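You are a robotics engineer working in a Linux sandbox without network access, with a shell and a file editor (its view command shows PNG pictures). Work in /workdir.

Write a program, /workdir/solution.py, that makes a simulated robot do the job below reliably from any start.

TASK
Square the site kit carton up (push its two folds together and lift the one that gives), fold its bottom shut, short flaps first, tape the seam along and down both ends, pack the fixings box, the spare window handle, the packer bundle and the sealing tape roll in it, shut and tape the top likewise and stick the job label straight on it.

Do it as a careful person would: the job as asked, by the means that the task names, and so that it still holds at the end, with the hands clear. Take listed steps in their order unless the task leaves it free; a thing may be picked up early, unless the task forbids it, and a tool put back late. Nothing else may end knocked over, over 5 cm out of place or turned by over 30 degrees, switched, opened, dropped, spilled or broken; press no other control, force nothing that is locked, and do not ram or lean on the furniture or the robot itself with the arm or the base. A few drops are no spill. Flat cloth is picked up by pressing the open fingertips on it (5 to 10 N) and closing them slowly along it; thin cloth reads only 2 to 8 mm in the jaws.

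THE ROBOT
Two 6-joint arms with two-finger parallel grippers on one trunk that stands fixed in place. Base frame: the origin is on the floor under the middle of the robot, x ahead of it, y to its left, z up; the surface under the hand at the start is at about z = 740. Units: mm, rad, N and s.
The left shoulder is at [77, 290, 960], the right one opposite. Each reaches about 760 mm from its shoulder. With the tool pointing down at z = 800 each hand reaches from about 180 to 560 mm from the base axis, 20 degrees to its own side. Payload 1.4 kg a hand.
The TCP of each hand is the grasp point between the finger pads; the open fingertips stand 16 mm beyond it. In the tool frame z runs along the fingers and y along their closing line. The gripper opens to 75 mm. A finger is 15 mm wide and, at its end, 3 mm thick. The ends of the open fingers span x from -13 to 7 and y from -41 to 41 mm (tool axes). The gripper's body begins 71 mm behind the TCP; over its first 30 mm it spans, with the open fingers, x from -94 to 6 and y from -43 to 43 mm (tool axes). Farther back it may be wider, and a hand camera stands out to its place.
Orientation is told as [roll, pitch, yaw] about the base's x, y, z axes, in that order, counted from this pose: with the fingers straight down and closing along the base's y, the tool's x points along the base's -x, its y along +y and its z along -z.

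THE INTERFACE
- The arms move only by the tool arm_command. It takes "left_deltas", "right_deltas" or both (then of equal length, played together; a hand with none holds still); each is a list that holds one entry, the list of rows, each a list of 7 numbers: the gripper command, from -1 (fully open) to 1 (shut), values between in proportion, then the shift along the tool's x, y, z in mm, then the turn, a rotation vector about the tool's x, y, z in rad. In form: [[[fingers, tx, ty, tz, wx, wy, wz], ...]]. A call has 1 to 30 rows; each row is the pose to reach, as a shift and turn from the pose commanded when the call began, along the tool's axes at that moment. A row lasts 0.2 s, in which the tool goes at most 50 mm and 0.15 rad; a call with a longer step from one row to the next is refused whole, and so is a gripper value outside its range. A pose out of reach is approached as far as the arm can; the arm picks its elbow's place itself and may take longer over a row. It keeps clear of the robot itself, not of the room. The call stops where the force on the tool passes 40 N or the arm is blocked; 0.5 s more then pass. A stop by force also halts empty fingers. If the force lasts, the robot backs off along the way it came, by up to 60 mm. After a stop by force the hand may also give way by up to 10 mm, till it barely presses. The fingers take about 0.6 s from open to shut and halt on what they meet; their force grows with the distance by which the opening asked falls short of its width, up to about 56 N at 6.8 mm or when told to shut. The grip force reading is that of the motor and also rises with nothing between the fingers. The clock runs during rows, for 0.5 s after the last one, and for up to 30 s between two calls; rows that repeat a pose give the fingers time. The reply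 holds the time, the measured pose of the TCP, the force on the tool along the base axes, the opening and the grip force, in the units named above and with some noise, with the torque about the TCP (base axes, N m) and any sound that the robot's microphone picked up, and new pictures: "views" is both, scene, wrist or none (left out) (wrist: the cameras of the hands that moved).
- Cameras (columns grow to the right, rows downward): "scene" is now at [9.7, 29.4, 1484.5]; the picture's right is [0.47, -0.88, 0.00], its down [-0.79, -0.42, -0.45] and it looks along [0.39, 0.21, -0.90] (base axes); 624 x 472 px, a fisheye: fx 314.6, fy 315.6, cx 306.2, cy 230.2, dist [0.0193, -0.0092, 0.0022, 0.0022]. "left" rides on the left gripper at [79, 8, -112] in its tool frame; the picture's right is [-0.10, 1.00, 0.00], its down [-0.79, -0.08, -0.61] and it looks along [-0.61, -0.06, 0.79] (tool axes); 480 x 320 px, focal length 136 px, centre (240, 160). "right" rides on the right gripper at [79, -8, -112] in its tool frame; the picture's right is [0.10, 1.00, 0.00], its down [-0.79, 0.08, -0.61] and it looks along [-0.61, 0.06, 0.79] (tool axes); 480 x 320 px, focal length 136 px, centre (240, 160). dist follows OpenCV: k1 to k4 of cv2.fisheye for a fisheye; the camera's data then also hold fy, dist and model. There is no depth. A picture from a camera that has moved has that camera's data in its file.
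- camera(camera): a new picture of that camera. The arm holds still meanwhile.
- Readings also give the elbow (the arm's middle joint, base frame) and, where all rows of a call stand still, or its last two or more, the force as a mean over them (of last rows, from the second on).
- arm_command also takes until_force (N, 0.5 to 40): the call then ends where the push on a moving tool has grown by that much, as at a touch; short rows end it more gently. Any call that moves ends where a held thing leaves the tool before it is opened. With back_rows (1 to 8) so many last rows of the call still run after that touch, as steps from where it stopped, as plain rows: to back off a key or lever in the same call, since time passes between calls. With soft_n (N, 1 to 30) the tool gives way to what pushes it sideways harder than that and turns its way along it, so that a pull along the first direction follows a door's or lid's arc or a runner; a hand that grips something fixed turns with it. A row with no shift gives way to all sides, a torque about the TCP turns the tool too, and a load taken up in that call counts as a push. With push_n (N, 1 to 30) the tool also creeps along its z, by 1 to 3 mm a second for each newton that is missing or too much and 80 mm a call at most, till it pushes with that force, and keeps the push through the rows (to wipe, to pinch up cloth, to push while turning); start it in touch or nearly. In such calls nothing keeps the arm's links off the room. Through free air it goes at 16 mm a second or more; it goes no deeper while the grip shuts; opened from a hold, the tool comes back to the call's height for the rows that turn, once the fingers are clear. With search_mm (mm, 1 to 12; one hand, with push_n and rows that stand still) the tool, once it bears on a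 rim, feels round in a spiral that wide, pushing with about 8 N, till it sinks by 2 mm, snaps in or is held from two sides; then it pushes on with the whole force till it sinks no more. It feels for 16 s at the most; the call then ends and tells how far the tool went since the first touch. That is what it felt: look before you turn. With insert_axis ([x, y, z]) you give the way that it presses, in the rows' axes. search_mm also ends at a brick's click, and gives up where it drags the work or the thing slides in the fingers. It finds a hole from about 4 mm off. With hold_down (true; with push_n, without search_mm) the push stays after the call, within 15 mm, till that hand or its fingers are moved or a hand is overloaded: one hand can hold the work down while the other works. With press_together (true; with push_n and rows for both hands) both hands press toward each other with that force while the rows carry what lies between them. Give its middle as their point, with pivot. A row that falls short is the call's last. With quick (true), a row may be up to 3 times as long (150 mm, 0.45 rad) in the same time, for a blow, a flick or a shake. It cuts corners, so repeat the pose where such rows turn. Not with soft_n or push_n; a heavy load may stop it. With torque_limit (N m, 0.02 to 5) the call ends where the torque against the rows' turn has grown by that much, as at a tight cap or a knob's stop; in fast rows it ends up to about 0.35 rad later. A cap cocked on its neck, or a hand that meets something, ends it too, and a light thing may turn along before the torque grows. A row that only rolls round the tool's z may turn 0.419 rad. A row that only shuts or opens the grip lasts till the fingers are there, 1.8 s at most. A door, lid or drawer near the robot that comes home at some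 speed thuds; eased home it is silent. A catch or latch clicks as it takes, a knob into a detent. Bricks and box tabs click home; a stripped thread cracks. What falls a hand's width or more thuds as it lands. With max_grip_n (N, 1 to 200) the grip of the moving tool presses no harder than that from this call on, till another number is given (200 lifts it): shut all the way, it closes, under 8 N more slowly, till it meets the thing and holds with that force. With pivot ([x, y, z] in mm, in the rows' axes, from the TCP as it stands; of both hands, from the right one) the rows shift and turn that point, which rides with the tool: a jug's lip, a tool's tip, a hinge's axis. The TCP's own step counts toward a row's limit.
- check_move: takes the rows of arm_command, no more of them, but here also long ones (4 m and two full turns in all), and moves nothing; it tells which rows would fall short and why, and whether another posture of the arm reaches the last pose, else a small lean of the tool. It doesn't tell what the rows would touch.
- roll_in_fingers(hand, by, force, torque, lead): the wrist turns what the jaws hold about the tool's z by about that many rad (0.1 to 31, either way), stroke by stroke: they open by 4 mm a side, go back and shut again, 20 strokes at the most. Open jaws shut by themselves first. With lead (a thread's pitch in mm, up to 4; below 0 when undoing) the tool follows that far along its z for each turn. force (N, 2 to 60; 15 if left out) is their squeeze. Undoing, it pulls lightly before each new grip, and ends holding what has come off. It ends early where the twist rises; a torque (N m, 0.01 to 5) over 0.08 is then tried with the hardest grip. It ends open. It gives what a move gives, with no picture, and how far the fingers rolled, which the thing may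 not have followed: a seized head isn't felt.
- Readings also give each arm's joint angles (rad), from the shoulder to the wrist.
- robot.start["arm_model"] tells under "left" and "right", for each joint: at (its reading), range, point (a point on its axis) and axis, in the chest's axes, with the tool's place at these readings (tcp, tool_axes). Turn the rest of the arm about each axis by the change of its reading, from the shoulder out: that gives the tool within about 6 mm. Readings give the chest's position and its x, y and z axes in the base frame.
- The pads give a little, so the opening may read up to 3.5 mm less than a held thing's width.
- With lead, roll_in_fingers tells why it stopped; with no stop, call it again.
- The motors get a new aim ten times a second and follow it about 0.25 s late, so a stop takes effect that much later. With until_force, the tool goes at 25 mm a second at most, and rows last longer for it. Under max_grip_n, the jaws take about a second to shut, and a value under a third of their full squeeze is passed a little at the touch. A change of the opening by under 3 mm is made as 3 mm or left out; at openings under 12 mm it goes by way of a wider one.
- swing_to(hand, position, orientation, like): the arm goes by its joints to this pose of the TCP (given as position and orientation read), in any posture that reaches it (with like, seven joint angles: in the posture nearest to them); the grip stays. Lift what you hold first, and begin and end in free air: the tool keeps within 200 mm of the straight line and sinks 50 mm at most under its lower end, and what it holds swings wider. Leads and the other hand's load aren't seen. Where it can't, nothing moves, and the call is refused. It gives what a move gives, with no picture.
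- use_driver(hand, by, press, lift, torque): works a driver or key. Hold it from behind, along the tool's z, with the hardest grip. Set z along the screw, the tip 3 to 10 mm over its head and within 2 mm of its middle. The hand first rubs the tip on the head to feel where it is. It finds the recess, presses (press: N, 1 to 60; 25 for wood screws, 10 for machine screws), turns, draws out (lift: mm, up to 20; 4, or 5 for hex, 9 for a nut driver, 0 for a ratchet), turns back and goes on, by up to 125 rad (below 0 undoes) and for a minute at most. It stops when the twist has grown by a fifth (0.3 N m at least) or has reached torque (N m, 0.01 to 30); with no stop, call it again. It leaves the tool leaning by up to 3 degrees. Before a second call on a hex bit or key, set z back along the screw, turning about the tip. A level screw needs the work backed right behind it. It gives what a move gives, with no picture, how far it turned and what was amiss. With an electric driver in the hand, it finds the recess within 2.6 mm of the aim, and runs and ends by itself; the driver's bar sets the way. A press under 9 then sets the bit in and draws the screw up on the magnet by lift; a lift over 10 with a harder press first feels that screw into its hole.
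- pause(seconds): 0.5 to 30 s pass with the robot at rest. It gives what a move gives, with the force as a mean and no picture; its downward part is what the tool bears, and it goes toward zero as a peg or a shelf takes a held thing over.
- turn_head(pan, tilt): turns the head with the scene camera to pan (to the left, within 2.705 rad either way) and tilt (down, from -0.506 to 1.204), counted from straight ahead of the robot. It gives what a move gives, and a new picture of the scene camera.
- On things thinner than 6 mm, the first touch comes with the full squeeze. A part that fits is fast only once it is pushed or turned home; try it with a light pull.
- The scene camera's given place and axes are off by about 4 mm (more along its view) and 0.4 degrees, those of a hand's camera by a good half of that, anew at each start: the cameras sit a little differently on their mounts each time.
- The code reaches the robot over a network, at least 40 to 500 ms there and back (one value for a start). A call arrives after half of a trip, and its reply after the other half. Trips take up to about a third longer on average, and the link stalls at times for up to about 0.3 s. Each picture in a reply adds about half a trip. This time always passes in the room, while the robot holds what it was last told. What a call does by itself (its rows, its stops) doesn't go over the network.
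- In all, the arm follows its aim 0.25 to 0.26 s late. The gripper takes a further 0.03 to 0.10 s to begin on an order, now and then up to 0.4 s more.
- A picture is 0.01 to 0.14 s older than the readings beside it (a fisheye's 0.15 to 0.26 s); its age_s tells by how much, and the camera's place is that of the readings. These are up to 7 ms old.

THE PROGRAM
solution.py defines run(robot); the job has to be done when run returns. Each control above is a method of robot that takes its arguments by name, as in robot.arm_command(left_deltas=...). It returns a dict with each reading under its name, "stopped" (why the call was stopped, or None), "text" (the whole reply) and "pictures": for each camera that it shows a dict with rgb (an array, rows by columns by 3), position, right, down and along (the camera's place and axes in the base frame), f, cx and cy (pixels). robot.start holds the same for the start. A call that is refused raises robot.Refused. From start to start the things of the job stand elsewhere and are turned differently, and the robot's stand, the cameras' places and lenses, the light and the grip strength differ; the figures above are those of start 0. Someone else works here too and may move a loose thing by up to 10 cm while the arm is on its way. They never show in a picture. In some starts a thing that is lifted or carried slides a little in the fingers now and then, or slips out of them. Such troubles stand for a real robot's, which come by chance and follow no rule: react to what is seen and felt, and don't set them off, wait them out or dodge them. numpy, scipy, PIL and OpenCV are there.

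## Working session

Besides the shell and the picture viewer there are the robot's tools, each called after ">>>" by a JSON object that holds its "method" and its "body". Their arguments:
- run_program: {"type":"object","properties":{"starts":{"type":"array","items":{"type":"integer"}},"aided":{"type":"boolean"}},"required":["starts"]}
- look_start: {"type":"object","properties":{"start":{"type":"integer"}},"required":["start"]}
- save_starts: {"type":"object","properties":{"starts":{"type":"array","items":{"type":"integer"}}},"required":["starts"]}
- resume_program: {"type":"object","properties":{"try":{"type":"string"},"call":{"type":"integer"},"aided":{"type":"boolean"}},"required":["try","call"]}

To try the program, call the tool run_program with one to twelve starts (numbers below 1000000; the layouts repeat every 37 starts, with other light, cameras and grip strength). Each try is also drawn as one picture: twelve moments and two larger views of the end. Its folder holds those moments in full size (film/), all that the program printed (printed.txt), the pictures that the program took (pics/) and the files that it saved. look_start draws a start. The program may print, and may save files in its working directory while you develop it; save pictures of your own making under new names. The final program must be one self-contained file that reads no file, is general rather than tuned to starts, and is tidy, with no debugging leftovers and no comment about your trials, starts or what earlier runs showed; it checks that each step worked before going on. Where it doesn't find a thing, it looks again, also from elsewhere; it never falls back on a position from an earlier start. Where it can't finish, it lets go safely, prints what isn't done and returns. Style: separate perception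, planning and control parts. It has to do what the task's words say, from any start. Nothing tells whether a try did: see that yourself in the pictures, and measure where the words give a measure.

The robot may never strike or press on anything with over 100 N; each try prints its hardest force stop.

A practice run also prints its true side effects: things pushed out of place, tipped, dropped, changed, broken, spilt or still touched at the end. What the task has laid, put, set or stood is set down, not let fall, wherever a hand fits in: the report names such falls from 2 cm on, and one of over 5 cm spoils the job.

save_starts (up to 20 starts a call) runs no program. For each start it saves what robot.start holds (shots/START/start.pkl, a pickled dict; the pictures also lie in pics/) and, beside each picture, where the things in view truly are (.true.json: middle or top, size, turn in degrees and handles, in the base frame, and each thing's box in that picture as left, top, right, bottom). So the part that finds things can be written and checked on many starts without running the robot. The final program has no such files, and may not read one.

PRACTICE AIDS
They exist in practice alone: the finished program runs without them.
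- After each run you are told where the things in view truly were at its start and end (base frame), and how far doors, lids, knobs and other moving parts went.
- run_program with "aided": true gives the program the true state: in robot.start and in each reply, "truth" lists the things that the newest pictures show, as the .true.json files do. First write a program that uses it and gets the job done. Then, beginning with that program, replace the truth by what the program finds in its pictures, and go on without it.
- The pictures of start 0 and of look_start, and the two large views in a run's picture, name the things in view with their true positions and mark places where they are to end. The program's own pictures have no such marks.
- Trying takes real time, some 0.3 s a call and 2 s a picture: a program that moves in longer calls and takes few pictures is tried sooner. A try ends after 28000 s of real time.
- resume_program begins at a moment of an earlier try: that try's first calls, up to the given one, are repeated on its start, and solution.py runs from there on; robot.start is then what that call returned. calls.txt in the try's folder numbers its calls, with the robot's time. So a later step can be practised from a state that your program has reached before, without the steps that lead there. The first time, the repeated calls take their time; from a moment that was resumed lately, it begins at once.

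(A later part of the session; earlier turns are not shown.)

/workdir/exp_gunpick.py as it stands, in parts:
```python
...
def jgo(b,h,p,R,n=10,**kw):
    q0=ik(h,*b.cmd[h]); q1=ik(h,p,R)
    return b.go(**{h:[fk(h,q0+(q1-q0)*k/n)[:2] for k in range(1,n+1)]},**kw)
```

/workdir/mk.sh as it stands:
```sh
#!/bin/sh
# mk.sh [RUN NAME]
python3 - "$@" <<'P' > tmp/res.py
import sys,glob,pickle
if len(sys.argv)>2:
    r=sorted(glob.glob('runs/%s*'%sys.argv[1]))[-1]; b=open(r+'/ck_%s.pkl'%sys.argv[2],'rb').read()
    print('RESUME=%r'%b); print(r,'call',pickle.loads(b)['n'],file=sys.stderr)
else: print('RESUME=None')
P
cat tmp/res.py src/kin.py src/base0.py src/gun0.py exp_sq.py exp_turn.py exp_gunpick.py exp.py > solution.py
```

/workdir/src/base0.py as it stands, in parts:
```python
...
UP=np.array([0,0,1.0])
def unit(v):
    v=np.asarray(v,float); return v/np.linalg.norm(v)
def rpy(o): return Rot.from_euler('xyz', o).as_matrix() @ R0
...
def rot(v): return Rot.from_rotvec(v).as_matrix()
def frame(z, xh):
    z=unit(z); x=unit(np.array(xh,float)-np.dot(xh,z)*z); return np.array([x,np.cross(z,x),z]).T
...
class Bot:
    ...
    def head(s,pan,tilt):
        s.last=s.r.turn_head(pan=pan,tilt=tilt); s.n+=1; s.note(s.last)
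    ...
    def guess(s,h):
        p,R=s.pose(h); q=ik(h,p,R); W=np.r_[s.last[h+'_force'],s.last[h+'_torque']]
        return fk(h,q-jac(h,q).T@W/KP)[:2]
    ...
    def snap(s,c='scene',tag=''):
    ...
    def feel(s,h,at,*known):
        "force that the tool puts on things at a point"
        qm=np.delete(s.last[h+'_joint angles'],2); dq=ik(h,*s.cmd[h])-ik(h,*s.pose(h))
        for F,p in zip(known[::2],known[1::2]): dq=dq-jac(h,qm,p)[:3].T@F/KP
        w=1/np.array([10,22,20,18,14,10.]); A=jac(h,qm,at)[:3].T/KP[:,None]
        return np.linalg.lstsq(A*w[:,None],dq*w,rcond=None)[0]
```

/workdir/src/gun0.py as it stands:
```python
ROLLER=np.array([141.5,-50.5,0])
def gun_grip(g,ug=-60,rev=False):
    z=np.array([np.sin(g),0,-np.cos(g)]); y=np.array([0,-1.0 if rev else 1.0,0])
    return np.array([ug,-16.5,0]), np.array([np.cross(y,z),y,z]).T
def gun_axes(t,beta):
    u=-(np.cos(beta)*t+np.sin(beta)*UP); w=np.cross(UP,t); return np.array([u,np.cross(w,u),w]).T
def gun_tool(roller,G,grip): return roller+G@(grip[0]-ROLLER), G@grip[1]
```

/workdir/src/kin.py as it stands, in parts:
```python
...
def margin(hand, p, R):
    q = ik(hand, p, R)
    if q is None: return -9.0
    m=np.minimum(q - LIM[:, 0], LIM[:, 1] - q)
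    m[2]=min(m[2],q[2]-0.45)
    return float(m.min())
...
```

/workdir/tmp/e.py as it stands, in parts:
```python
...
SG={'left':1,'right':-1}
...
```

>>> {"method": "resume_program", "body": {"try": "runs/031_start3", "call": 83, "aided": true}}

```text
start 3: the program ran to its end; ended at 421 s after 85 calls; force stops 1, the hardest at 40 N; side effects: site carton back bottom is still touched; site carton front bottom is still touched; site gun is still touched; picture: runs/034_start3/film.png
truly, at the start (base frame, mm): fixings box middle [391.0, 160.0, 756.0], turned 27.0 degrees; site kit carton inside top [413.0, -34.0, 818.0], turned -91.0 degrees; spare window handle middle [500.0, 365.0, 749.0], turned 68.0 degrees; packer bundle middle [597.0, 163.0, 752.0], turned 154.0 degrees; sealing tape roll middle [398.0, 319.0, 750.0], turned -102.0 degrees; job label middle [707.0, 185.0, 815.0], turned -100.0 degrees; site kit carton front bottom flap middle [369.0, -33.0, 742.0], turned to 0.0 degrees (shut 90.0, open 0.0); site kit carton left bottom flap middle [373.0, 2.0, 748.0], turned to 0.0 degrees (shut 90.0, open 0.0); site kit carton back bottom flap middle [367.0, -183.0, 751.0], turned to 0.0 degrees (shut 90.0, open 0.0); site kit carton left wall middle [456.0, 1.0, 748.0], turned to 2.0 degrees (shut 90.0, open 0.0); site kit carton back wall middle [453.0, -184.0, 751.0], turned to 178.0 degrees (shut 90.0, open 0.0); site kit carton front top flap middle [541.0, -35.0, 742.0], turned to 0.0 degrees (shut 90.0, open 0.0); site kit carton left top flap middle [538.0, 0.0, 748.0], turned to 0.0 degrees (shut 90.0, open 0.0); site kit carton back top flap middle [540.0, -185.0, 751.0], turned to 0.0 degrees (shut 90.0, open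 0.0)
truly, at the end (base frame, mm): site kit carton inside top [341.0, 115.0, 906.0], turned 120.0 degrees; spare window handle middle [500.0, 365.0, 749.0], turned 68.0 degrees; sealing tape roll middle [398.0, 319.0, 750.0], turned -102.0 degrees; job label middle [707.0, 185.0, 815.0], turned -100.0 degrees; site kit carton left bottom flap middle [377.0, 55.0, 907.0], turned to 92.0 degrees (shut 90.0, open 0.0); red tape gun middle [278.0, -5.0, 1037.0], turned -24.0 degrees; site kit carton front bottom flap middle [374.0, 134.0, 912.0], turned to 90.4 degrees (shut 90.0, open 0.0); site kit carton left wall middle [395.0, 21.0, 864.0], turned to 87.4 degrees (shut 90.0, open 0.0); site kit carton back bottom flap middle [298.0, 97.0, 935.0], turned to 53.9 degrees (shut 90.0, open 0.0); site kit carton back wall middle [271.0, 81.0, 864.0], turned to 92.6 degrees (shut 90.0, open 0.0); site kit carton right bottom flap middle [300.0, 180.0, 907.0], turned to 92.0 degrees (shut 90.0, open 0.0); site kit carton left top flap middle [395.0, 21.0, 782.0], turned to 0.1 degrees (shut 90.0, open 0.0); site kit carton back top flap middle [272.0, 82.0, 778.0], turned to 1.2 degrees (shut 90.0, open 0.0); label feeder middle [732.0, 181.0, 777.0], turned -100.0 degrees
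truly, parts that move: site kit carton front bottom flap turns from 90 (shut) to 0 (open) degrees: 0 at the start, 0 to 90.4 on the way, 90.4 at the end; site kit carton left bottom flap turns from 90 (shut) to 0 (open) degrees: 0 at the start, 0 to 97 on the way, 92 at the end; site kit carton back bottom flap turns from 90 (shut) to 0 (open) degrees: 0 at the start, -1.3 to 90.3 on the way, 53.9 at the end; site kit carton left wall turns from 90 (shut) to 0 (open) degrees: 2 at the start, 2 to 89.9 on the way, 87.4 at the end; site kit carton back wall turns from 90 (shut) to 0 (open) degrees: 178 at the start, 90.1 to 178 on the way, 92.6 at the end; site kit carton front top flap turns from 90 (shut) to 0 (open) degrees: 0 at the start, 0 to 1 on the way, 1 at the end; site kit carton left top flap turns from 90 (shut) to 0 (open) degrees: 0 at the start, 0 to 0.1 on the way, 0.1 at the end; site kit carton back top flap turns from 90 (shut) to 0 (open) degrees: 0 at the start, 0 to 1.8 on the way, 1.2 at the end
=90
  gun [550.0, -39.0, 1068.0] -16.0 89 [[516.0, -31.0, 1156.0]] model [ 541.14  -33.93 1067.73] [ 509.66  -26.5  1157.52] roller [515.65 -31.03 919.7 ]
#148 top [left] in[414. -13. 906.]/171 fbf=77 bbf=90 rbf=90
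== ck first 148
   NOTE left hand out of reach, approached as far as the arm can row 7 (row 7: the arm would meet the other arm; short by 7.0 mm and 0.017 rad)
#150 released [scene] in[412. -12. 906.]/171 fbf=74 bbf=88 rbf=89
STOP stopped in row 25 (left hand): the force on the tool passed its limit at 40 N (the readings are from after the stop); the commanded pose is now the measured one
#152 side | l p[409 55 946] d[0 0 0] F[1 0 3] o0 | r p[ 506 -28 1102] d[0 0 0] F[ 1 0 -3] o22 
#153 side [scene] in[399.  54. 906.]/158 fbf=86 bbf=53 rbf=92 btf=1
#154 side [left] in[399.  54. 906.]/158 fbf=86 bbf=53 lbf=92 rbf=92 lw=87 btf=1
== ck side 154
  #155 along aim -61 928 b78 | at [-51. -15. 896.] b83 roll4 yaw3 push [ 2.1  1.9 -4. ] L [401.  59. 940.] 
  #156 along aim -46 928 b76 | at [-51. -14. 897.] b79 roll4 yaw4 push [ 2.7  2.8 -4.6] L [401.  59. 940.] 
  #157 along aim -31 928 b73 | at [-44. -16. 899.] b75 roll5 yaw5 push [ 2.9  4.3 -6.3] L [397.  59. 940.] 
  #158 along aim -16 928 b68 | at [-21. -17. 897.] b73 roll5 yaw6 push [ 2.3  5.5 -7.6] L [393.  60. 940.] 
  #159 along aim -1 928 b64 | at [  9. -15. 894.] b70 roll5 yaw4 push [ 0.9  5.2 -8.5] L [392.  60. 940.] 
  #160 along aim 14 928 b60 | at [ 24. -18. 894.] b66 roll6 yaw4 push [ 0.3  4.6 -7.5] L [392.  60. 940.] 
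  #161 along aim 29 928 b56 | at [ 33. -21. 894.] b61 roll6 yaw5 push [-0.1  4.3 -6.9] L [393.  60. 940.] 
  #162 along aim 44 928 b52 | at [ 42. -27. 896.] b56 roll7 yaw5 push [-0.6  4.8 -6.8] L [393.  60. 940.] 
  #163 along aim 59 928 b48 | at [ 51. -32. 898.] b50 roll7 yaw6 push [-0.4  4.3 -5.8] L [393.  60. 940.] 
  #164 along aim 74 928 b48 | at [ 63. -31. 900.] b49 roll7 yaw6 push [-0.1  4.2 -5.7] L [393.  61. 940.] 
  #165 along aim 89 928 b48 | at [ 74. -33. 901.] b48 roll8 yaw6 push [ 0.6  4.  -5.1] L [393.  61. 940.] 
   NOTE heard snap
  #166 along aim 104 928 b48 | at [ 84. -34. 906.] b47 roll7 yaw6 push [ 0.6  4.6 -6.1] L [393.  61. 940.] snap
#167  [scene] in[341. 115. 906.]/120 lbf=92 fbf=90 lw=87 bbf=53 rbf=92 btf=1
  gun [278.0, -5.0, 1037.0] -24.0 79 [[203.0, 25.0, 1087.0]] model [ 272.36    0.39 1042.74] [ 200.41   27.38 1099.34] roller [326.03 -32.32 906.28]
#168 along [left] in[341. 115. 906.]/120 lbf=92 fbf=90 lw=87 bbf=53 rbf=92 btf=1
== ck along 168
```

```bash
cd /workdir; r=$(ls -d runs/* | tail -1); cut -c1-165 $r/printed.txt | sed -n '5,8p;19,48p'
```

```text
#89 shut [scene] in[414. -11. 906.]/171 bbf=90 fbf=89 rbf=90 lbf=90 lw=88 ftf=1
#92 free [scene] in[414. -11. 906.]/171 fbf=53 bbf=53 rbf=88 lbf=88 ftf=1 lw=88
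== ck longs 93
#96  [scene] in[414. -11. 906.]/171 fbf=53 rbf=88 bbf=53 ftf=1 lbf=88
== ck gun 109
#113 above [left] in[414. -11. 906.]/171 fbf=53 bbf=53 lbf=88 rbf=88 lw=88
#114 held | l p[419 -16 934] d[ 41 -30 72] F[ 0 1 17] o64 | r p[ 378 -502 915] d[ -6 -4 -22] F[-0 0 -5] o22 
#115 held [left] in[414. -12. 906.]/171 fbf=78 bbf=90 lbf=90 rbf=90
== ck hold 115
#117 side | l p[419 -16 934] d[ 41 -30 71] F[-0 2 18] o64 | r p[ 484 -115 1129] d[ 1 -4 -49] F[-3 0 -7] o22 
#118  [scene] in[414. -12. 906.]/171 fbf=78 bbf=90 rbf=90
  gun [527.0, -122.0, 1088.0] -9.0 89 [[466.0, -113.0, 1161.0]] model [ 525.08 -121.66 1089.4 ] [ 465.07 -111.24 1162.88] roller [ 550.81 -126.77  941.46]
#119 behind | l p[419 -16 934] d[ 41 -30 71] F[-2 2 19] o64 | r p[ 598 -41 1070] d[ -0 -4 -35] F[-9 -0 -8] o22 
#120  [scene] in[414. -12. 906.]/171 fbf=78 bbf=90 rbf=90
  gun [624.0, -45.0, 1019.0] -4.0 90 [[601.0, -43.0, 1112.0]] model [ 617.7   -44.17 1016.33] [ 596.08  -41.07 1109.24] roller [575.95 -37.18 872.18]
#121 behind [left] in[414. -12. 906.]/171 fbf=78 bbf=90 rbf=90
== ck ready 121
  #122 seek aim -152 868 b88 | at [-155.   -1.  861.] b88 roll0 yaw-0 push [ 0.2 -0.8  1.6] L [419. -16. 934.] 
  #123 seek aim -144 868 b88 | at [-148.   -1.  863.] b88 roll0 yaw-0 push [ 0.2 -0.5  1.1] L [419. -16. 934.] 
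  #124 seek aim -136 868 b88 | at [-140.   -1.  864.] b88 roll-0 yaw-0 push [ 0.2 -0.6  1.1] L [419. -16. 934.] 
  #125 seek aim -128 868 b88 | at [-132.   -0.  865.] b88 roll-0 yaw-1 push [ 0.1 -0.5  1. ] L [419. -16. 934.] 
  #126 seek aim -120 868 b88 | at [-125.   -0.  865.] b88 roll-0 yaw-1 push [ 0.2 -0.7  1.5] L [419. -16. 934.] 
  #127 seek aim -112 868 b88 | at [-116.    0.  865.] b88 roll-0 yaw-1 push [ 0.1 -0.8  1.6] L [419. -16. 934.] 
  #128 seek aim -104 868 b88 | at [-116.    1.  867.] b87 roll-0 yaw-0 push [ 0.5 -0.5  1. ] L [418. -16. 934.] 
  #129 seek aim -96 868 b88 | at [-115.    0.  869.] b85 roll-0 yaw0 push [ 1.  -0.4  1. ] L [419. -16. 934.] 
  #130 seek aim -88 868 b88 | at [-115.   -0.  870.] b84 roll-0 yaw1 push [ 1.4 -0.3  0.6] L [419. -16. 934.] 
  #131 seek aim -80 868 b88 | at [-114.    0.  871.] b83 roll-1 yaw1 push [ 1.8 -0.2  0.3] L [418. -16. 934.] 
  #132 press aim -114 868 b88 | at [-112.    3.  878.] b87 roll-0 yaw-0 push [ 4.  -0.1 -0.3] L [418. -16. 934.] rip
#133  [scene] in[414. -12. 906.]/171 fbf=78 bbf=90 rbf=90
  gun [577.0, -38.0, 1023.0] -4.0 90 [[554.0, -36.0, 1115.0]] model [ 567.53  -33.96 1022.02] [ 546.38  -31.36 1115.05] roller [525.01 -26.39 878.12]
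  #134 up aim -112 876 b88 | at [-113.    3.  881.] b87 roll-1 yaw-0 push [ 3.  -0.3 -0.7] L [418. -16. 934.] 
  #135 up aim -112 884 b88 | at [-113.    1.  886.] b87 roll-0 yaw-0 push [ 3.1 -0.5 -0.8] L [418. -16. 934.] 
  #136 up aim -112 892 b88 | at [-113.    1.  898.] b87 roll-1 yaw-0 push [ 3.1 -0.2 -1. ] L [418. -16. 934.] 
  #137 up aim -112 900 b88 | at [-112.   -0.  907.] b87 roll-1 yaw-0 push [ 3.1 -0.  -1.1] L [418. -16. 934.] 
```

```bash
cd /workdir; r=$(ls -d runs/* | tail -1); cut -c1-135 $r/printed.txt | sed -n '49,60p'; rm -f tmp/m.png; ./sheet.py 034 4 1.0 above,held,11-21 150,60,510,330
```

```text
  #138 up aim -112 908 b88 | at [-107.   -1.  918.] b88 roll-1 yaw-1 push [ 2.6  0.3 -0.7] L [418. -16. 934.] 
  #139 up aim -112 916 b88 | at [-106.   -2.  919.] b89 roll-0 yaw-0 push [2.7 0.1 0.1] L [418. -16. 934.] 
  #140 corner aim -110 922 b86 | at [-106.   -1.  920.] b88 roll-0 yaw-0 push [ 3.2  0.5 -2.4] L [418. -16. 934.] 
  #141 corner aim -106 926 b85 | at [-106.   -2.  919.] b86 roll0 yaw-0 push [ 3.4 -0.2 -3.1] L [419. -16. 934.] 
  #142 corner aim -100 928 b84 | at [-106.   -3.  919.] b84 roll1 yaw0 push [ 2.6 -0.3 -4.3] L [419. -16. 934.] 
#143  [scene] in[414. -13. 906.]/171 fbf=77 bbf=90 rbf=90
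  gun [561.0, -39.0, 1066.0] -15.0 89 [[533.0, -34.0, 1156.0]] model [ 553.21  -35.51 1065.1 ] [ 527.25  -30.02 1156.77] roller [518.37
  #144 top aim -92 928 b83 | at [-106.   -3.  919.] b82 roll1 yaw1 push [ 3.2 -0.  -5. ] L [419. -16. 934.] 
  #145 top aim -84 928 b83 | at [-105.   -3.  918.] b81 roll1 yaw1 push [ 3.9  0.  -4.9] L [418. -16. 934.] 
  #146 top aim -76 928 b83 | at [-103.   -3.  920.] b80 roll1 yaw2 push [ 4.8  0.3 -4.8] L [418. -16. 934.] 
#147  [scene] in[414. -13. 906.]/171 fbf=77 bbf=90 rbf=90
  gun [550.0, -39.0, 1068.0] -16.0 89 [[516.0, -31.0, 1156.0]] model [ 541.14  -33.93 1067.73] [ 509.66  -26.5  1157.52] roller [515.65
```

View /workdir/tmp/m.png

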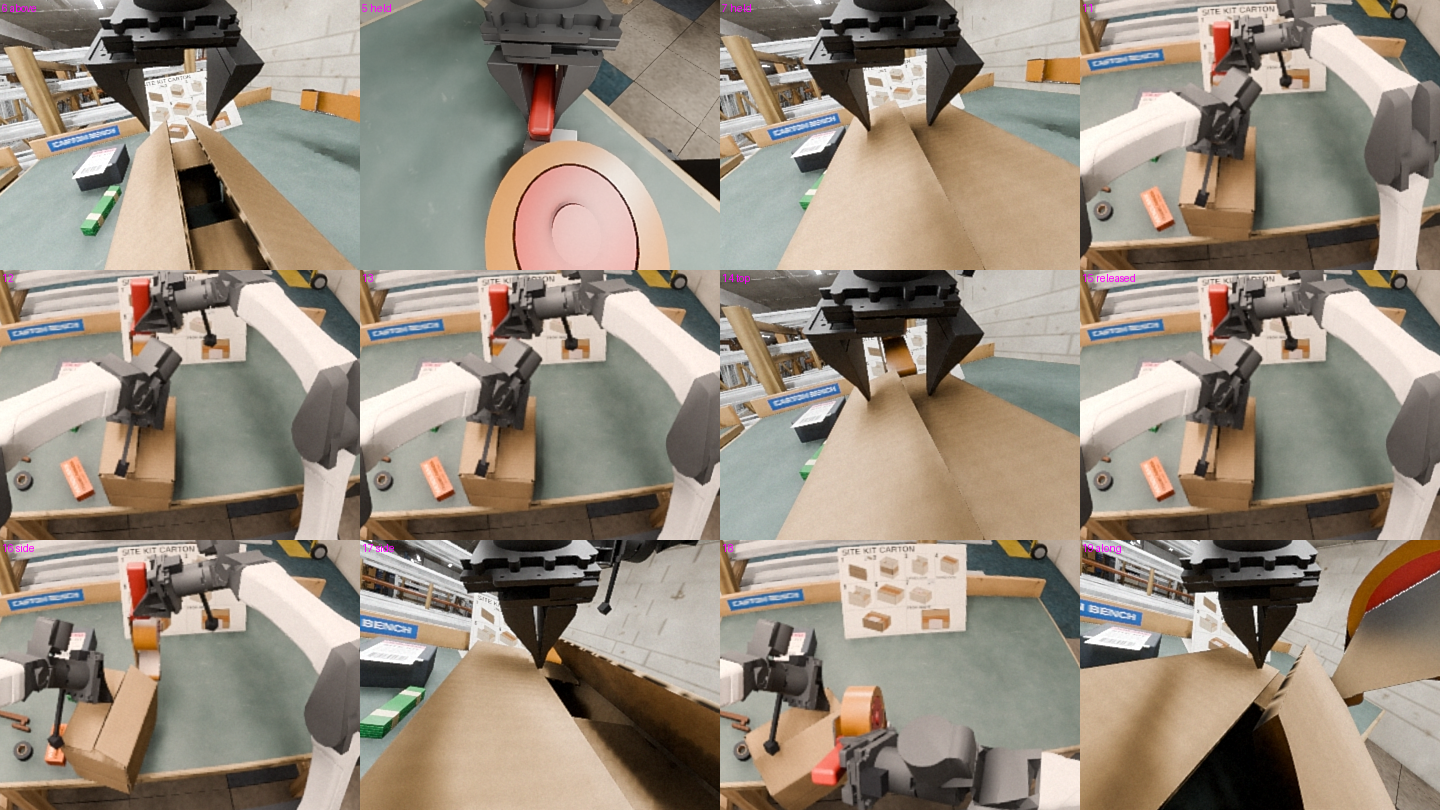

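```bash
cd /workdir
cp exp.py exp_tape2.py; cat > exp.py <<'E'
def run(robot):
    b=Bot(robot); rng=np.random.default_rng(1); b.head(0,1.0)
    its=[np.array(b.T[n]['centre']) for n in ('fixings box','packer bundle','sealing tape roll','spare window handle') if n in b.T]; mid=np.mean(its,0)
    for h,o in (('left','right'),('right','left')):
        jgo(b,o,np.array([250,-400*SG[h],1000.]),rpy([0,-0.3,0])); k=0
        while k<26:
            p=np.array([rng.uniform(280,520),rng.uniform(-120,330) if h=='left' else rng.uniform(-200,150),rng.uniform(880,1020)])
            z=unit(unit(mid-p)+rng.normal(size=3)*0.3); R=frame(z,-X-0.3*UP)@rot([0,0,rng.uniform(-1.3,1.3)])
            if margin(h,p,R)<0.2 or z[2]>-0.4 or (p+R@[90,0,-120])[2]<860: continue
            jgo(b,h,p,R,step=45,astep=0.14); b.snap(h,h); k+=1
E
./mk.sh
```

```text
(no output)
```

>>> {"method": "run_program", "body": {"starts": [24,57,14], "aided": true}}

```text
start 24: the program ran to its end; ended at 188 s after 107 calls; force stops 0; side effects: none; picture: runs/035_start24/film.png
truly, at the start (base frame, mm): site kit carton middle [509.0, -178.0, 742.0], turned -79.0 degrees; fixings box middle [340.0, 43.0, 756.0], turned 2.0 degrees; site kit carton inside top [468.0, -187.0, 818.0], turned -79.0 degrees; spare window handle middle [470.0, 42.0, 749.0], turned -65.0 degrees; packer bundle middle [404.0, 283.0, 752.0], turned 176.0 degrees; sealing tape roll middle [388.0, 173.0, 750.0], turned 147.0 degrees; job label middle [635.0, 47.0, 815.0], turned -68.0 degrees; site kit carton left bottom flap middle [421.0, -160.0, 748.0], turned to 0.0 degrees (shut 90.0, open 0.0); site kit carton front bottom flap middle [425.0, -195.0, 742.0], turned to 0.0 degrees (shut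 90.0, open 0.0); site kit carton left wall middle [502.0, -144.0, 748.0], turned to 2.0 degrees (shut 90.0, open 0.0); site kit carton back bottom flap middle [454.0, -342.0, 751.0], turned to 0.0 degrees (shut 90.0, open 0.0); site kit carton left top flap middle [583.0, -128.0, 748.0], turned to 0.0 degrees (shut 90.0, open 0.0); site kit carton back wall middle [539.0, -325.0, 751.0], turned to 178.0 degrees (shut 90.0, open 0.0); site kit carton back top flap middle [623.0, -308.0, 751.0], turned to 0.0 degrees (shut 90.0, open 0.0); label feeder middle [659.0, 57.0, 777.0], turned -68.0 degrees
truly, at the end (base frame, mm): site kit carton middle [509.0, -178.0, 742.0], turned -79.0 degrees; fixings box middle [340.0, 43.0, 756.0], turned 2.0 degrees; site kit carton inside top [468.0, -187.0, 818.0], turned -79.0 degrees; spare window handle middle [470.0, 42.0, 749.0], turned -65.0 degrees; packer bundle middle [404.0, 283.0, 752.0], turned 176.0 degrees; sealing tape roll middle [388.0, 173.0, 750.0], turned 147.0 degrees; job label middle [635.0, 47.0, 815.0], turned -68.0 degrees; site kit carton left bottom flap middle [421.0, -160.0, 748.0], turned to 0.0 degrees (shut 90.0, open 0.0); site kit carton left wall middle [502.0, -144.0, 748.0], turned to 2.0 degrees (shut 90.0, open 0.0); site kit carton front bottom flap middle [425.0, -195.0, 742.0], turned to 0.0 degrees (shut 90.0, open 0.0); site kit carton left top flap middle [583.0, -128.0, 748.0], turned to 0.0 degrees (shut 90.0, open 0.0); site kit carton front top flap middle [594.0, -161.0, 742.0], turned to 0.0 degrees (shut 90.0, open 0.0); label feeder middle [659.0, 57.0, 777.0], turned -68.0 degrees; site kit carton back bottom flap middle [454.0, -342.0, 751.0], turned to 0.0 degrees (shut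 90.0, open 0.0); site kit carton back wall middle [539.0, -325.0, 751.0], turned to 178.0 degrees (shut 90.0, open 0.0); site kit carton back top flap middle [623.0, -308.0, 751.0], turned to 0.0 degrees (shut 90.0, open 0.0)
truly, parts that move: site kit carton left bottom flap turns from 90 (shut) to 0 (open) degrees: 0 at the start, 0 to 0 on the way, 0 at the end; site kit carton front bottom flap turns from 90 (shut) to 0 (open) degrees: 0 at the start, 0 to 0 on the way, 0 at the end; site kit carton left wall turns from 90 (shut) to 0 (open) degrees: 2 at the start, 2 to 2 on the way, 2 at the end; site kit carton back bottom flap turns from 90 (shut) to 0 (open) degrees: 0 at the start, 0 to 0 on the way, 0 at the end; site kit carton left top flap turns from 90 (shut) to 0 (open) degrees: 0 at the start, 0 to 0 on the way, 0 at the end; site kit carton back wall turns from 90 (shut) to 0 (open) degrees: 178 at the start, 178 to 178 on the way, 178 at the end; site kit carton back top flap turns from 90 (shut) to 0 (open) degrees: 0 at the start, 0 to 0 on the way, 0 at the end; site kit carton front top flap turns from 90 (shut) to 0 (open) degrees: 0 at the start, 0 to 0 on the way, 0 at the end
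#4 left [left] in[ 468. -187.  818.]/-79 lw=2
#6 left [left] in[ 468. -187.  818.]/-79 lw=2
#8 left [left] in[ 468. -187.  818.]/-79 lw=2
#10 left [left] in[ 468. -187.  818.]/-79 lw=2
#12 left [left] in[ 468. -187.  818.]/-79 lw=2
#14 left [left] in[ 468. -187.  818.]/-79 lw=2
#16 left [left] in[ 468. -187.  818.]/-79 lw=2
#18 left [left] in[ 468. -187.  818.]/-79 lw=2
#20 left [left] in[ 468. -187.  818.]/-79 lw=2
#22 left [left] in[ 468. -187.  818.]/-79 lw=2
#24 left [left] in[ 468. -187.  818.]/-79 lw=2
#26 left [left] in[ 468. -187.  818.]/-79 lw=2
#28 left [left] in[ 468. -187.  818.]/-79 lw=2
#30 left [left] in[ 468. -187.  818.]/-79 lw=2
#32 left [left] in[ 468. -187.  818.]/-79 lw=2
#34 left [left] in[ 468. -187.  818.]/-79 lw=2
#36 left [left] in[ 468. -187.  818.]/-79 lw=2
#38 left [left] in[ 468. -187.  818.]/-79 lw=2
#40 left [left] in[ 468. -187.  818.]/-79 lw=2
#42 left [left] in[ 468. -187.  818.]/-79 lw=2
#44 left [left] in[ 468. -187.  818.]/-79 lw=2
#46 left [left] in[ 468. -187.  818.]/-79 lw=2
#48 left [left] in[ 468. -187.  818.]/-79 lw=2
#50 left [left] in[ 468. -187.  818.]/-79 lw=2
#52 left [left] in[ 468. -187.  818.]/-79 lw=2
#54 left [left] in[ 468. -187.  818.]/-79 lw=2
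#57 right [right] in[ 468. -187.  818.]/-79 lw=2
#59 right [right] in[ 468. -187.  818.]/-79 lw=2
#61 right [right] in[ 468. -187.  818.]/-79 lw=2
#63 right [right] in[ 468. -187.  818.]/-79 lw=2
#65 right [right] in[ 468. -187.  818.]/-79 lw=2
#67 right [right] in[ 468. -187.  818.]/-79 lw=2
#69 right [right] in[ 468. -187.  818.]/-79 lw=2
#71 right [right] in[ 468. -187.  818.]/-79 lw=2
#73 right [right] in[ 468. -187.  818.]/-79 lw=2
#75 right [right] in[ 468. -187.  818.]/-79 lw=2
#77 right [right] in[ 468. -187.  818.]/-79 lw=2
#79 right [right] in[ 468. -187.  818.]/-79 lw=2
#81 right [right] in[ 468. -187.  818.]/-79 lw=2
#83 right [right] in[ 468. -187.  818.]/-79 lw=2
#85 right [right] in[ 468. -187.  818.]/-79 lw=2
#87 right [right] in[ 468. -187.  818.]/-79 lw=2
#89 right [right] in[ 468. -187.  818.]/-79 lw=2
#91 right [right] in[ 468. -187.  818.]/-79 lw=2
#93 right [right] in[ 468. -187.  818.]/-79 lw=2
#95 right [right] in[ 468. -187.  818.]/-79 lw=2
#97 right [right] in[ 468. -187.  818.]/-79 lw=2
#99 right [right] in[ 468. -187.  818.]/-79 lw=2
#101 right [right] in[ 468. -187.  818.]/-79 lw=2
#103 right [right] in[ 468. -187.  818.]/-79 lw=2
#105 right [right] in[ 468. -187.  818.]/-79 lw=2
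#107 right [right] in[ 468. -187.  818.]/-79 lw=2

start 57: the program ran to its end; ended at 199 s after 107 calls; force stops 0; side effects: none; picture: runs/035_start57/film.png
truly, at the start (base frame, mm): site kit carton middle [430.0, -151.0, 742.0], turned -91.0 degrees; fixings box middle [305.0, 65.0, 756.0], turned 4.0 degrees; site kit carton inside top [388.0, -150.0, 818.0], turned -91.0 degrees; spare window handle middle [461.0, 121.0, 749.0], turned -78.0 degrees; packer bundle middle [321.0, 136.0, 752.0], turned -8.0 degrees; sealing tape roll middle [362.0, 244.0, 750.0], turned -85.0 degrees; job label middle [560.0, 130.0, 815.0], turned -90.0 degrees; site kit carton front bottom flap middle [344.0, -149.0, 742.0], turned to 0.0 degrees (shut 90.0, open 0.0); site kit carton left bottom flap middle [348.0, -114.0, 748.0], turned to 0.0 degrees (shut 90.0, open 0.0); site kit carton back bottom flap middle [342.0, -299.0, 751.0], turned to 0.0 degrees (shut 90.0, open 0.0); site kit carton left wall middle [431.0, -115.0, 748.0], turned to 2.0 degrees (shut 90.0, open 0.0); site kit carton back wall middle [428.0, -300.0, 751.0], turned to 178.0 degrees (shut 90.0, open 0.0); site kit carton front top flap middle [516.0, -152.0, 742.0], turned to 0.0 degrees (shut 90.0, open 0.0); site kit carton left top flap middle [513.0, -116.0, 748.0], turned to 0.0 degrees (shut 90.0, open 0.0); site kit carton back top flap middle [515.0, -301.0, 751.0], turned to 0.0 degrees (shut 90.0, open 0.0); red tape gun middle [419.0, -536.0, 769.0], turned 10.0 degrees
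truly, at the end (base frame, mm): fixings box middle [305.0, 65.0, 756.0], turned 4.0 degrees; site kit carton inside top [388.0, -150.0, 818.0], turned -91.0 degrees; spare window handle middle [461.0, 121.0, 749.0], turned -78.0 degrees; packer bundle middle [321.0, 136.0, 752.0], turned -8.0 degrees; sealing tape roll middle [362.0, 244.0, 750.0], turned -85.0 degrees; job label middle [560.0, 130.0, 815.0], turned -90.0 degrees; site kit carton left wall middle [431.0, -115.0, 748.0], turned to 2.0 degrees (shut 90.0, open 0.0); site kit carton left bottom flap middle [348.0, -114.0, 748.0], turned to 0.0 degrees (shut 90.0, open 0.0); site kit carton left top flap middle [513.0, -116.0, 748.0], turned to 0.0 degrees (shut 90.0, open 0.0); site kit carton front bottom flap middle [344.0, -149.0, 742.0], turned to 0.0 degrees (shut 90.0, open 0.0); site kit carton front top flap middle [516.0, -152.0, 742.0], turned to 0.0 degrees (shut 90.0, open 0.0); label feeder middle [586.0, 130.0, 777.0], turned -90.0 degrees; site kit carton back wall middle [428.0, -300.0, 751.0], turned to 178.0 degrees (shut 90.0, open 0.0); site kit carton back bottom flap middle [342.0, -299.0, 751.0], turned to 0.0 degrees (shut 90.0, open 0.0); site kit carton back top flap middle [515.0, -301.0, 751.0], turned to 0.0 degrees (shut 90.0, open 0.0); leaflet middle [769.0, -200.0, 873.0], turned -90.0 degrees
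truly, parts that move: site kit carton front bottom flap turns from 90 (shut) to 0 (open) degrees: 0 at the start, 0 to 0 on the way, 0 at the end; site kit carton left bottom flap turns from 90 (shut) to 0 (open) degrees: 0 at the start, 0 to 0 on the way, 0 at the end; site kit carton back bottom flap turns from 90 (shut) to 0 (open) degrees: 0 at the start, 0 to 0 on the way, 0 at the end; site kit carton left wall turns from 90 (shut) to 0 (open) degrees: 2 at the start, 2 to 2 on the way, 2 at the end; site kit carton back wall turns from 90 (shut) to 0 (open) degrees: 178 at the start, 178 to 178 on the way, 178 at the end; site kit carton front top flap turns from 90 (shut) to 0 (open) degrees: 0 at the start, 0 to 0 on the way, 0 at the end; site kit carton left top flap turns from 90 (shut) to 0 (open) degrees: 0 at the start, 0 to 0 on the way, 0 at the end; site kit carton back top flap turns from 90 (shut) to 0 (open) degrees: 0 at the start, 0 to 0 on the way, 0 at the end
#4 left [left] in[ 388. -150.  818.]/-91 lw=2
#6 left [left] in[ 388. -150.  818.]/-91 lw=2
#8 left [left] in[ 388. -150.  818.]/-91 lw=2
#10 left [left] in[ 388. -150.  818.]/-91 lw=2
#12 left [left] in[ 388. -150.  818.]/-91 lw=2
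#14 left [left] in[ 388. -150.  818.]/-91 lw=2
#16 left [left] in[ 388. -150.  818.]/-91 lw=2
#18 left [left] in[ 388. -150.  818.]/-91 lw=2
#20 left [left] in[ 388. -150.  818.]/-91 lw=2
#22 left [left] in[ 388. -150.  818.]/-91 lw=2
#24 left [left] in[ 388. -150.  818.]/-91 lw=2
#26 left [left] in[ 388. -150.  818.]/-91 lw=2
#28 left [left] in[ 388. -150.  818.]/-91 lw=2
#30 left [left] in[ 388. -150.  818.]/-91 lw=2
#32 left [left] in[ 388. -150.  818.]/-91 lw=2
#34 left [left] in[ 388. -150.  818.]/-91 lw=2
#36 left [left] in[ 388. -150.  818.]/-91 lw=2
#38 left [left] in[ 388. -150.  818.]/-91 lw=2
#40 left [left] in[ 388. -150.  818.]/-91 lw=2
#42 left [left] in[ 388. -150.  818.]/-91 lw=2
#44 left [left] in[ 388. -150.  818.]/-91 lw=2
#46 left [left] in[ 388. -150.  818.]/-91 lw=2
#48 left [left] in[ 388. -150.  818.]/-91 lw=2
#50 left [left] in[ 388. -150.  818.]/-91 lw=2
#52 left [left] in[ 388. -150.  818.]/-91 lw=2
#54 left [left] in[ 388. -150.  818.]/-91 lw=2
#57 right [right] in[ 388. -150.  818.]/-91 lw=2
#59 right [right] in[ 388. -150.  818.]/-91 lw=2
#61 right [right] in[ 388. -150.  818.]/-91 lw=2
#63 right [right] in[ 388. -150.  818.]/-91 lw=2
#65 right [right] in[ 388. -150.  818.]/-91 lw=2
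#67 right [right] in[ 388. -150.  818.]/-91 lw=2
#69 right [right] in[ 388. -150.  818.]/-91 lw=2
#71 right [right] in[ 388. -150.  818.]/-91 lw=2
#73 right [right] in[ 388. -150.  818.]/-91 lw=2
#75 right [right] in[ 388. -150.  818.]/-91 lw=2
#77 right [right] in[ 388. -150.  818.]/-91 lw=2
#79 right [right] in[ 388. -150.  818.]/-91 lw=2
#81 right [right] in[ 388. -150.  818.]/-91 lw=2
#83 right [right] in[ 388. -150.  818.]/-91 lw=2
#85 right [right] in[ 388. -150.  818.]/-91 lw=2
#87 right [right] in[ 388. -150.  818.]/-91 lw=2
#89 right [right] in[ 388. -150.  818.]/-91 lw=2
#91 right [right] in[ 388. -150.  818.]/-91 lw=2
#93 right [right] in[ 388. -150.  818.]/-91 lw=2
#95 right [right] in[ 388. -150.  818.]/-91 lw=2
#97 right [right] in[ 388. -150.  818.]/-91 lw=2
#99 right [right] in[ 388. -150.  818.]/-91 lw=2
#101 right [right] in[ 388. -150.  818.]/-91 lw=2
#103 right [right] in[ 388. -150.  818.]/-91 lw=2
#105 right [right] in[ 388. -150.  818.]/-91 lw=2
#107 right [right] in[ 388. -150.  818.]/-91 lw=2

start 14: the program ran to its end; ended at 215 s after 107 calls; force stops 0; side effects: none; picture: runs/035_start14/film.png
truly, at the start (base frame, mm): site kit carton middle [392.0, -208.0, 742.0], turned -88.0 degrees; fixings box middle [288.0, 57.0, 756.0], turned 165.0 degrees; site kit carton inside top [350.0, -210.0, 818.0], turned -88.0 degrees; spare window handle middle [444.0, 104.0, 749.0], turned 49.0 degrees; packer bundle middle [366.0, 273.0, 752.0], turned 38.0 degrees; sealing tape roll middle [319.0, 155.0, 750.0], turned 68.0 degrees; job label middle [563.0, 73.0, 815.0], turned -97.0 degrees; site kit carton left bottom flap middle [309.0, -176.0, 748.0], turned to 0.0 degrees (shut 90.0, open 0.0); site kit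 carton front bottom flap middle [306.0, -211.0, 742.0], turned to 0.0 degrees (shut 90.0, open 0.0); site kit carton left wall middle [391.0, -173.0, 748.0], turned to 2.0 degrees (shut 90.0, open 0.0); site kit carton back bottom flap middle [312.0, -361.0, 751.0], turned to 0.0 degrees (shut 90.0, open 0.0); label feeder middle [589.0, 70.0, 777.0], turned -97.0 degrees; site kit carton left top flap middle [473.0, -170.0, 748.0], turned to 0.0 degrees (shut 90.0, open 0.0); site kit carton back wall middle [398.0, -358.0, 751.0], turned to 178.0 degrees (shut 90.0, open 0.0); site kit carton back top flap middle [484.0, -355.0, 751.0], turned to 0.0 degrees (shut 90.0, open 0.0)
truly, at the end (base frame, mm): fixings box middle [288.0, 57.0, 756.0], turned 165.0 degrees; site kit carton inside top [350.0, -210.0, 818.0], turned -88.0 degrees; spare window handle middle [444.0, 104.0, 749.0], turned 49.0 degrees; packer bundle middle [366.0, 273.0, 752.0], turned 38.0 degrees; sealing tape roll middle [319.0, 155.0, 750.0], turned 68.0 degrees; job label middle [563.0, 73.0, 815.0], turned -97.0 degrees; site kit carton left top flap middle [473.0, -170.0, 748.0], turned to 0.0 degrees (shut 90.0, open 0.0); site kit carton left wall middle [391.0, -173.0, 748.0], turned to 2.0 degrees (shut 90.0, open 0.0); site kit carton front top flap middle [479.0, -205.0, 742.0], turned to 0.0 degrees (shut 90.0, open 0.0); site kit carton left bottom flap middle [309.0, -176.0, 748.0], turned to 0.0 degrees (shut 90.0, open 0.0); site kit carton front bottom flap middle [306.0, -211.0, 742.0], turned to 0.0 degrees (shut 90.0, open 0.0); site kit carton back wall middle [398.0, -358.0, 751.0], turned to 178.0 degrees (shut 90.0, open 0.0); site kit carton back top flap middle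 [484.0, -355.0, 751.0], turned to 0.0 degrees (shut 90.0, open 0.0); site kit carton back bottom flap middle [312.0, -361.0, 751.0], turned to 0.0 degrees (shut 90.0, open 0.0); label feeder middle [589.0, 70.0, 777.0], turned -97.0 degrees; leaflet middle [754.0, -275.0, 873.0], turned -84.0 degrees
truly, parts that move: site kit carton left bottom flap turns from 90 (shut) to 0 (open) degrees: 0 at the start, 0 to 0 on the way, 0 at the end; site kit carton front bottom flap turns from 90 (shut) to 0 (open) degrees: 0 at the start, 0 to 0 on the way, 0 at the end; site kit carton left wall turns from 90 (shut) to 0 (open) degrees: 2 at the start, 2 to 2 on the way, 2 at the end; site kit carton back bottom flap turns from 90 (shut) to 0 (open) degrees: 0 at the start, 0 to 0 on the way, 0 at the end; site kit carton left top flap turns from 90 (shut) to 0 (open) degrees: 0 at the start, 0 to 0 on the way, 0 at the end; site kit carton back wall turns from 90 (shut) to 0 (open) degrees: 178 at the start, 178 to 178 on the way, 178 at the end; site kit carton back top flap turns from 90 (shut) to 0 (open) degrees: 0 at the start, 0 to 0 on the way, 0 at the end; site kit carton front top flap turns from 90 (shut) to 0 (open) degrees: 0 at the start, 0 to 0 on the way, 0 at the end
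#4 left [left] in[ 350. -210.  818.]/-88 lw=2
#6 left [left] in[ 350. -210.  818.]/-88 lw=2
#8 left [left] in[ 350. -210.  818.]/-88 lw=2
#10 left [left] in[ 350. -210.  818.]/-88 lw=2
#12 left [left] in[ 350. -210.  818.]/-88 lw=2
#14 left [left] in[ 350. -210.  818.]/-88 lw=2
#16 left [left] in[ 350. -210.  818.]/-88 lw=2
#18 left [left] in[ 350. -210.  818.]/-88 lw=2
#20 left [left] in[ 350. -210.  818.]/-88 lw=2
#22 left [left] in[ 350. -210.  818.]/-88 lw=2
#24 left [left] in[ 350. -210.  818.]/-88 lw=2
#26 left [left] in[ 350. -210.  818.]/-88 lw=2
#28 left [left] in[ 350. -210.  818.]/-88 lw=2
#30 left [left] in[ 350. -210.  818.]/-88 lw=2
#32 left [left] in[ 350. -210.  818.]/-88 lw=2
#34 left [left] in[ 350. -210.  818.]/-88 lw=2
#36 left [left] in[ 350. -210.  818.]/-88 lw=2
#38 left [left] in[ 350. -210.  818.]/-88 lw=2
#40 left [left] in[ 350. -210.  818.]/-88 lw=2
#42 left [left] in[ 350. -210.  818.]/-88 lw=2
#44 left [left] in[ 350. -210.  818.]/-88 lw=2
#46 left [left] in[ 350. -210.  818.]/-88 lw=2
#48 left [left] in[ 350. -210.  818.]/-88 lw=2
#50 left [left] in[ 350. -210.  818.]/-88 lw=2
#52 left [left] in[ 350. -210.  818.]/-88 lw=2
#54 left [left] in[ 350. -210.  818.]/-88 lw=2
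#57 right [right] in[ 350. -210.  818.]/-88 lw=2
#59 right [right] in[ 350. -210.  818.]/-88 lw=2
#61 right [right] in[ 350. -210.  818.]/-88 lw=2
#63 right [right] in[ 350. -210.  818.]/-88 lw=2
#65 right [right] in[ 350. -210.  818.]/-88 lw=2
#67 right [right] in[ 350. -210.  818.]/-88 lw=2
#69 right [right] in[ 350. -210.  818.]/-88 lw=2
#71 right [right] in[ 350. -210.  818.]/-88 lw=2
#73 right [right] in[ 350. -210.  818.]/-88 lw=2
#75 right [right] in[ 350. -210.  818.]/-88 lw=2
#77 right [right] in[ 350. -210.  818.]/-88 lw=2
#79 right [right] in[ 350. -210.  818.]/-88 lw=2
#81 right [right] in[ 350. -210.  818.]/-88 lw=2
#83 right [right] in[ 350. -210.  818.]/-88 lw=2
#85 right [right] in[ 350. -210.  818.]/-88 lw=2
#87 right [right] in[ 350. -210.  818.]/-88 lw=2
#89 right [right] in[ 350. -210.  818.]/-88 lw=2
#91 right [right] in[ 350. -210.  818.]/-88 lw=2
#93 right [right] in[ 350. -210.  818.]/-88 lw=2
#95 right [right] in[ 350. -210.  818.]/-88 lw=2
#97 right [right] in[ 350. -210.  818.]/-88 lw=2
#99 right [right] in[ 350. -210.  818.]/-88 lw=2
#101 right [right] in[ 350. -210.  818.]/-88 lw=2
#103 right [right] in[ 350. -210.  818.]/-88 lw=2
#105 right [right] in[ 350. -210.  818.]/-88 lw=2
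#107 right [right] in[ 350. -210.  818.]/-88 lw=2
```

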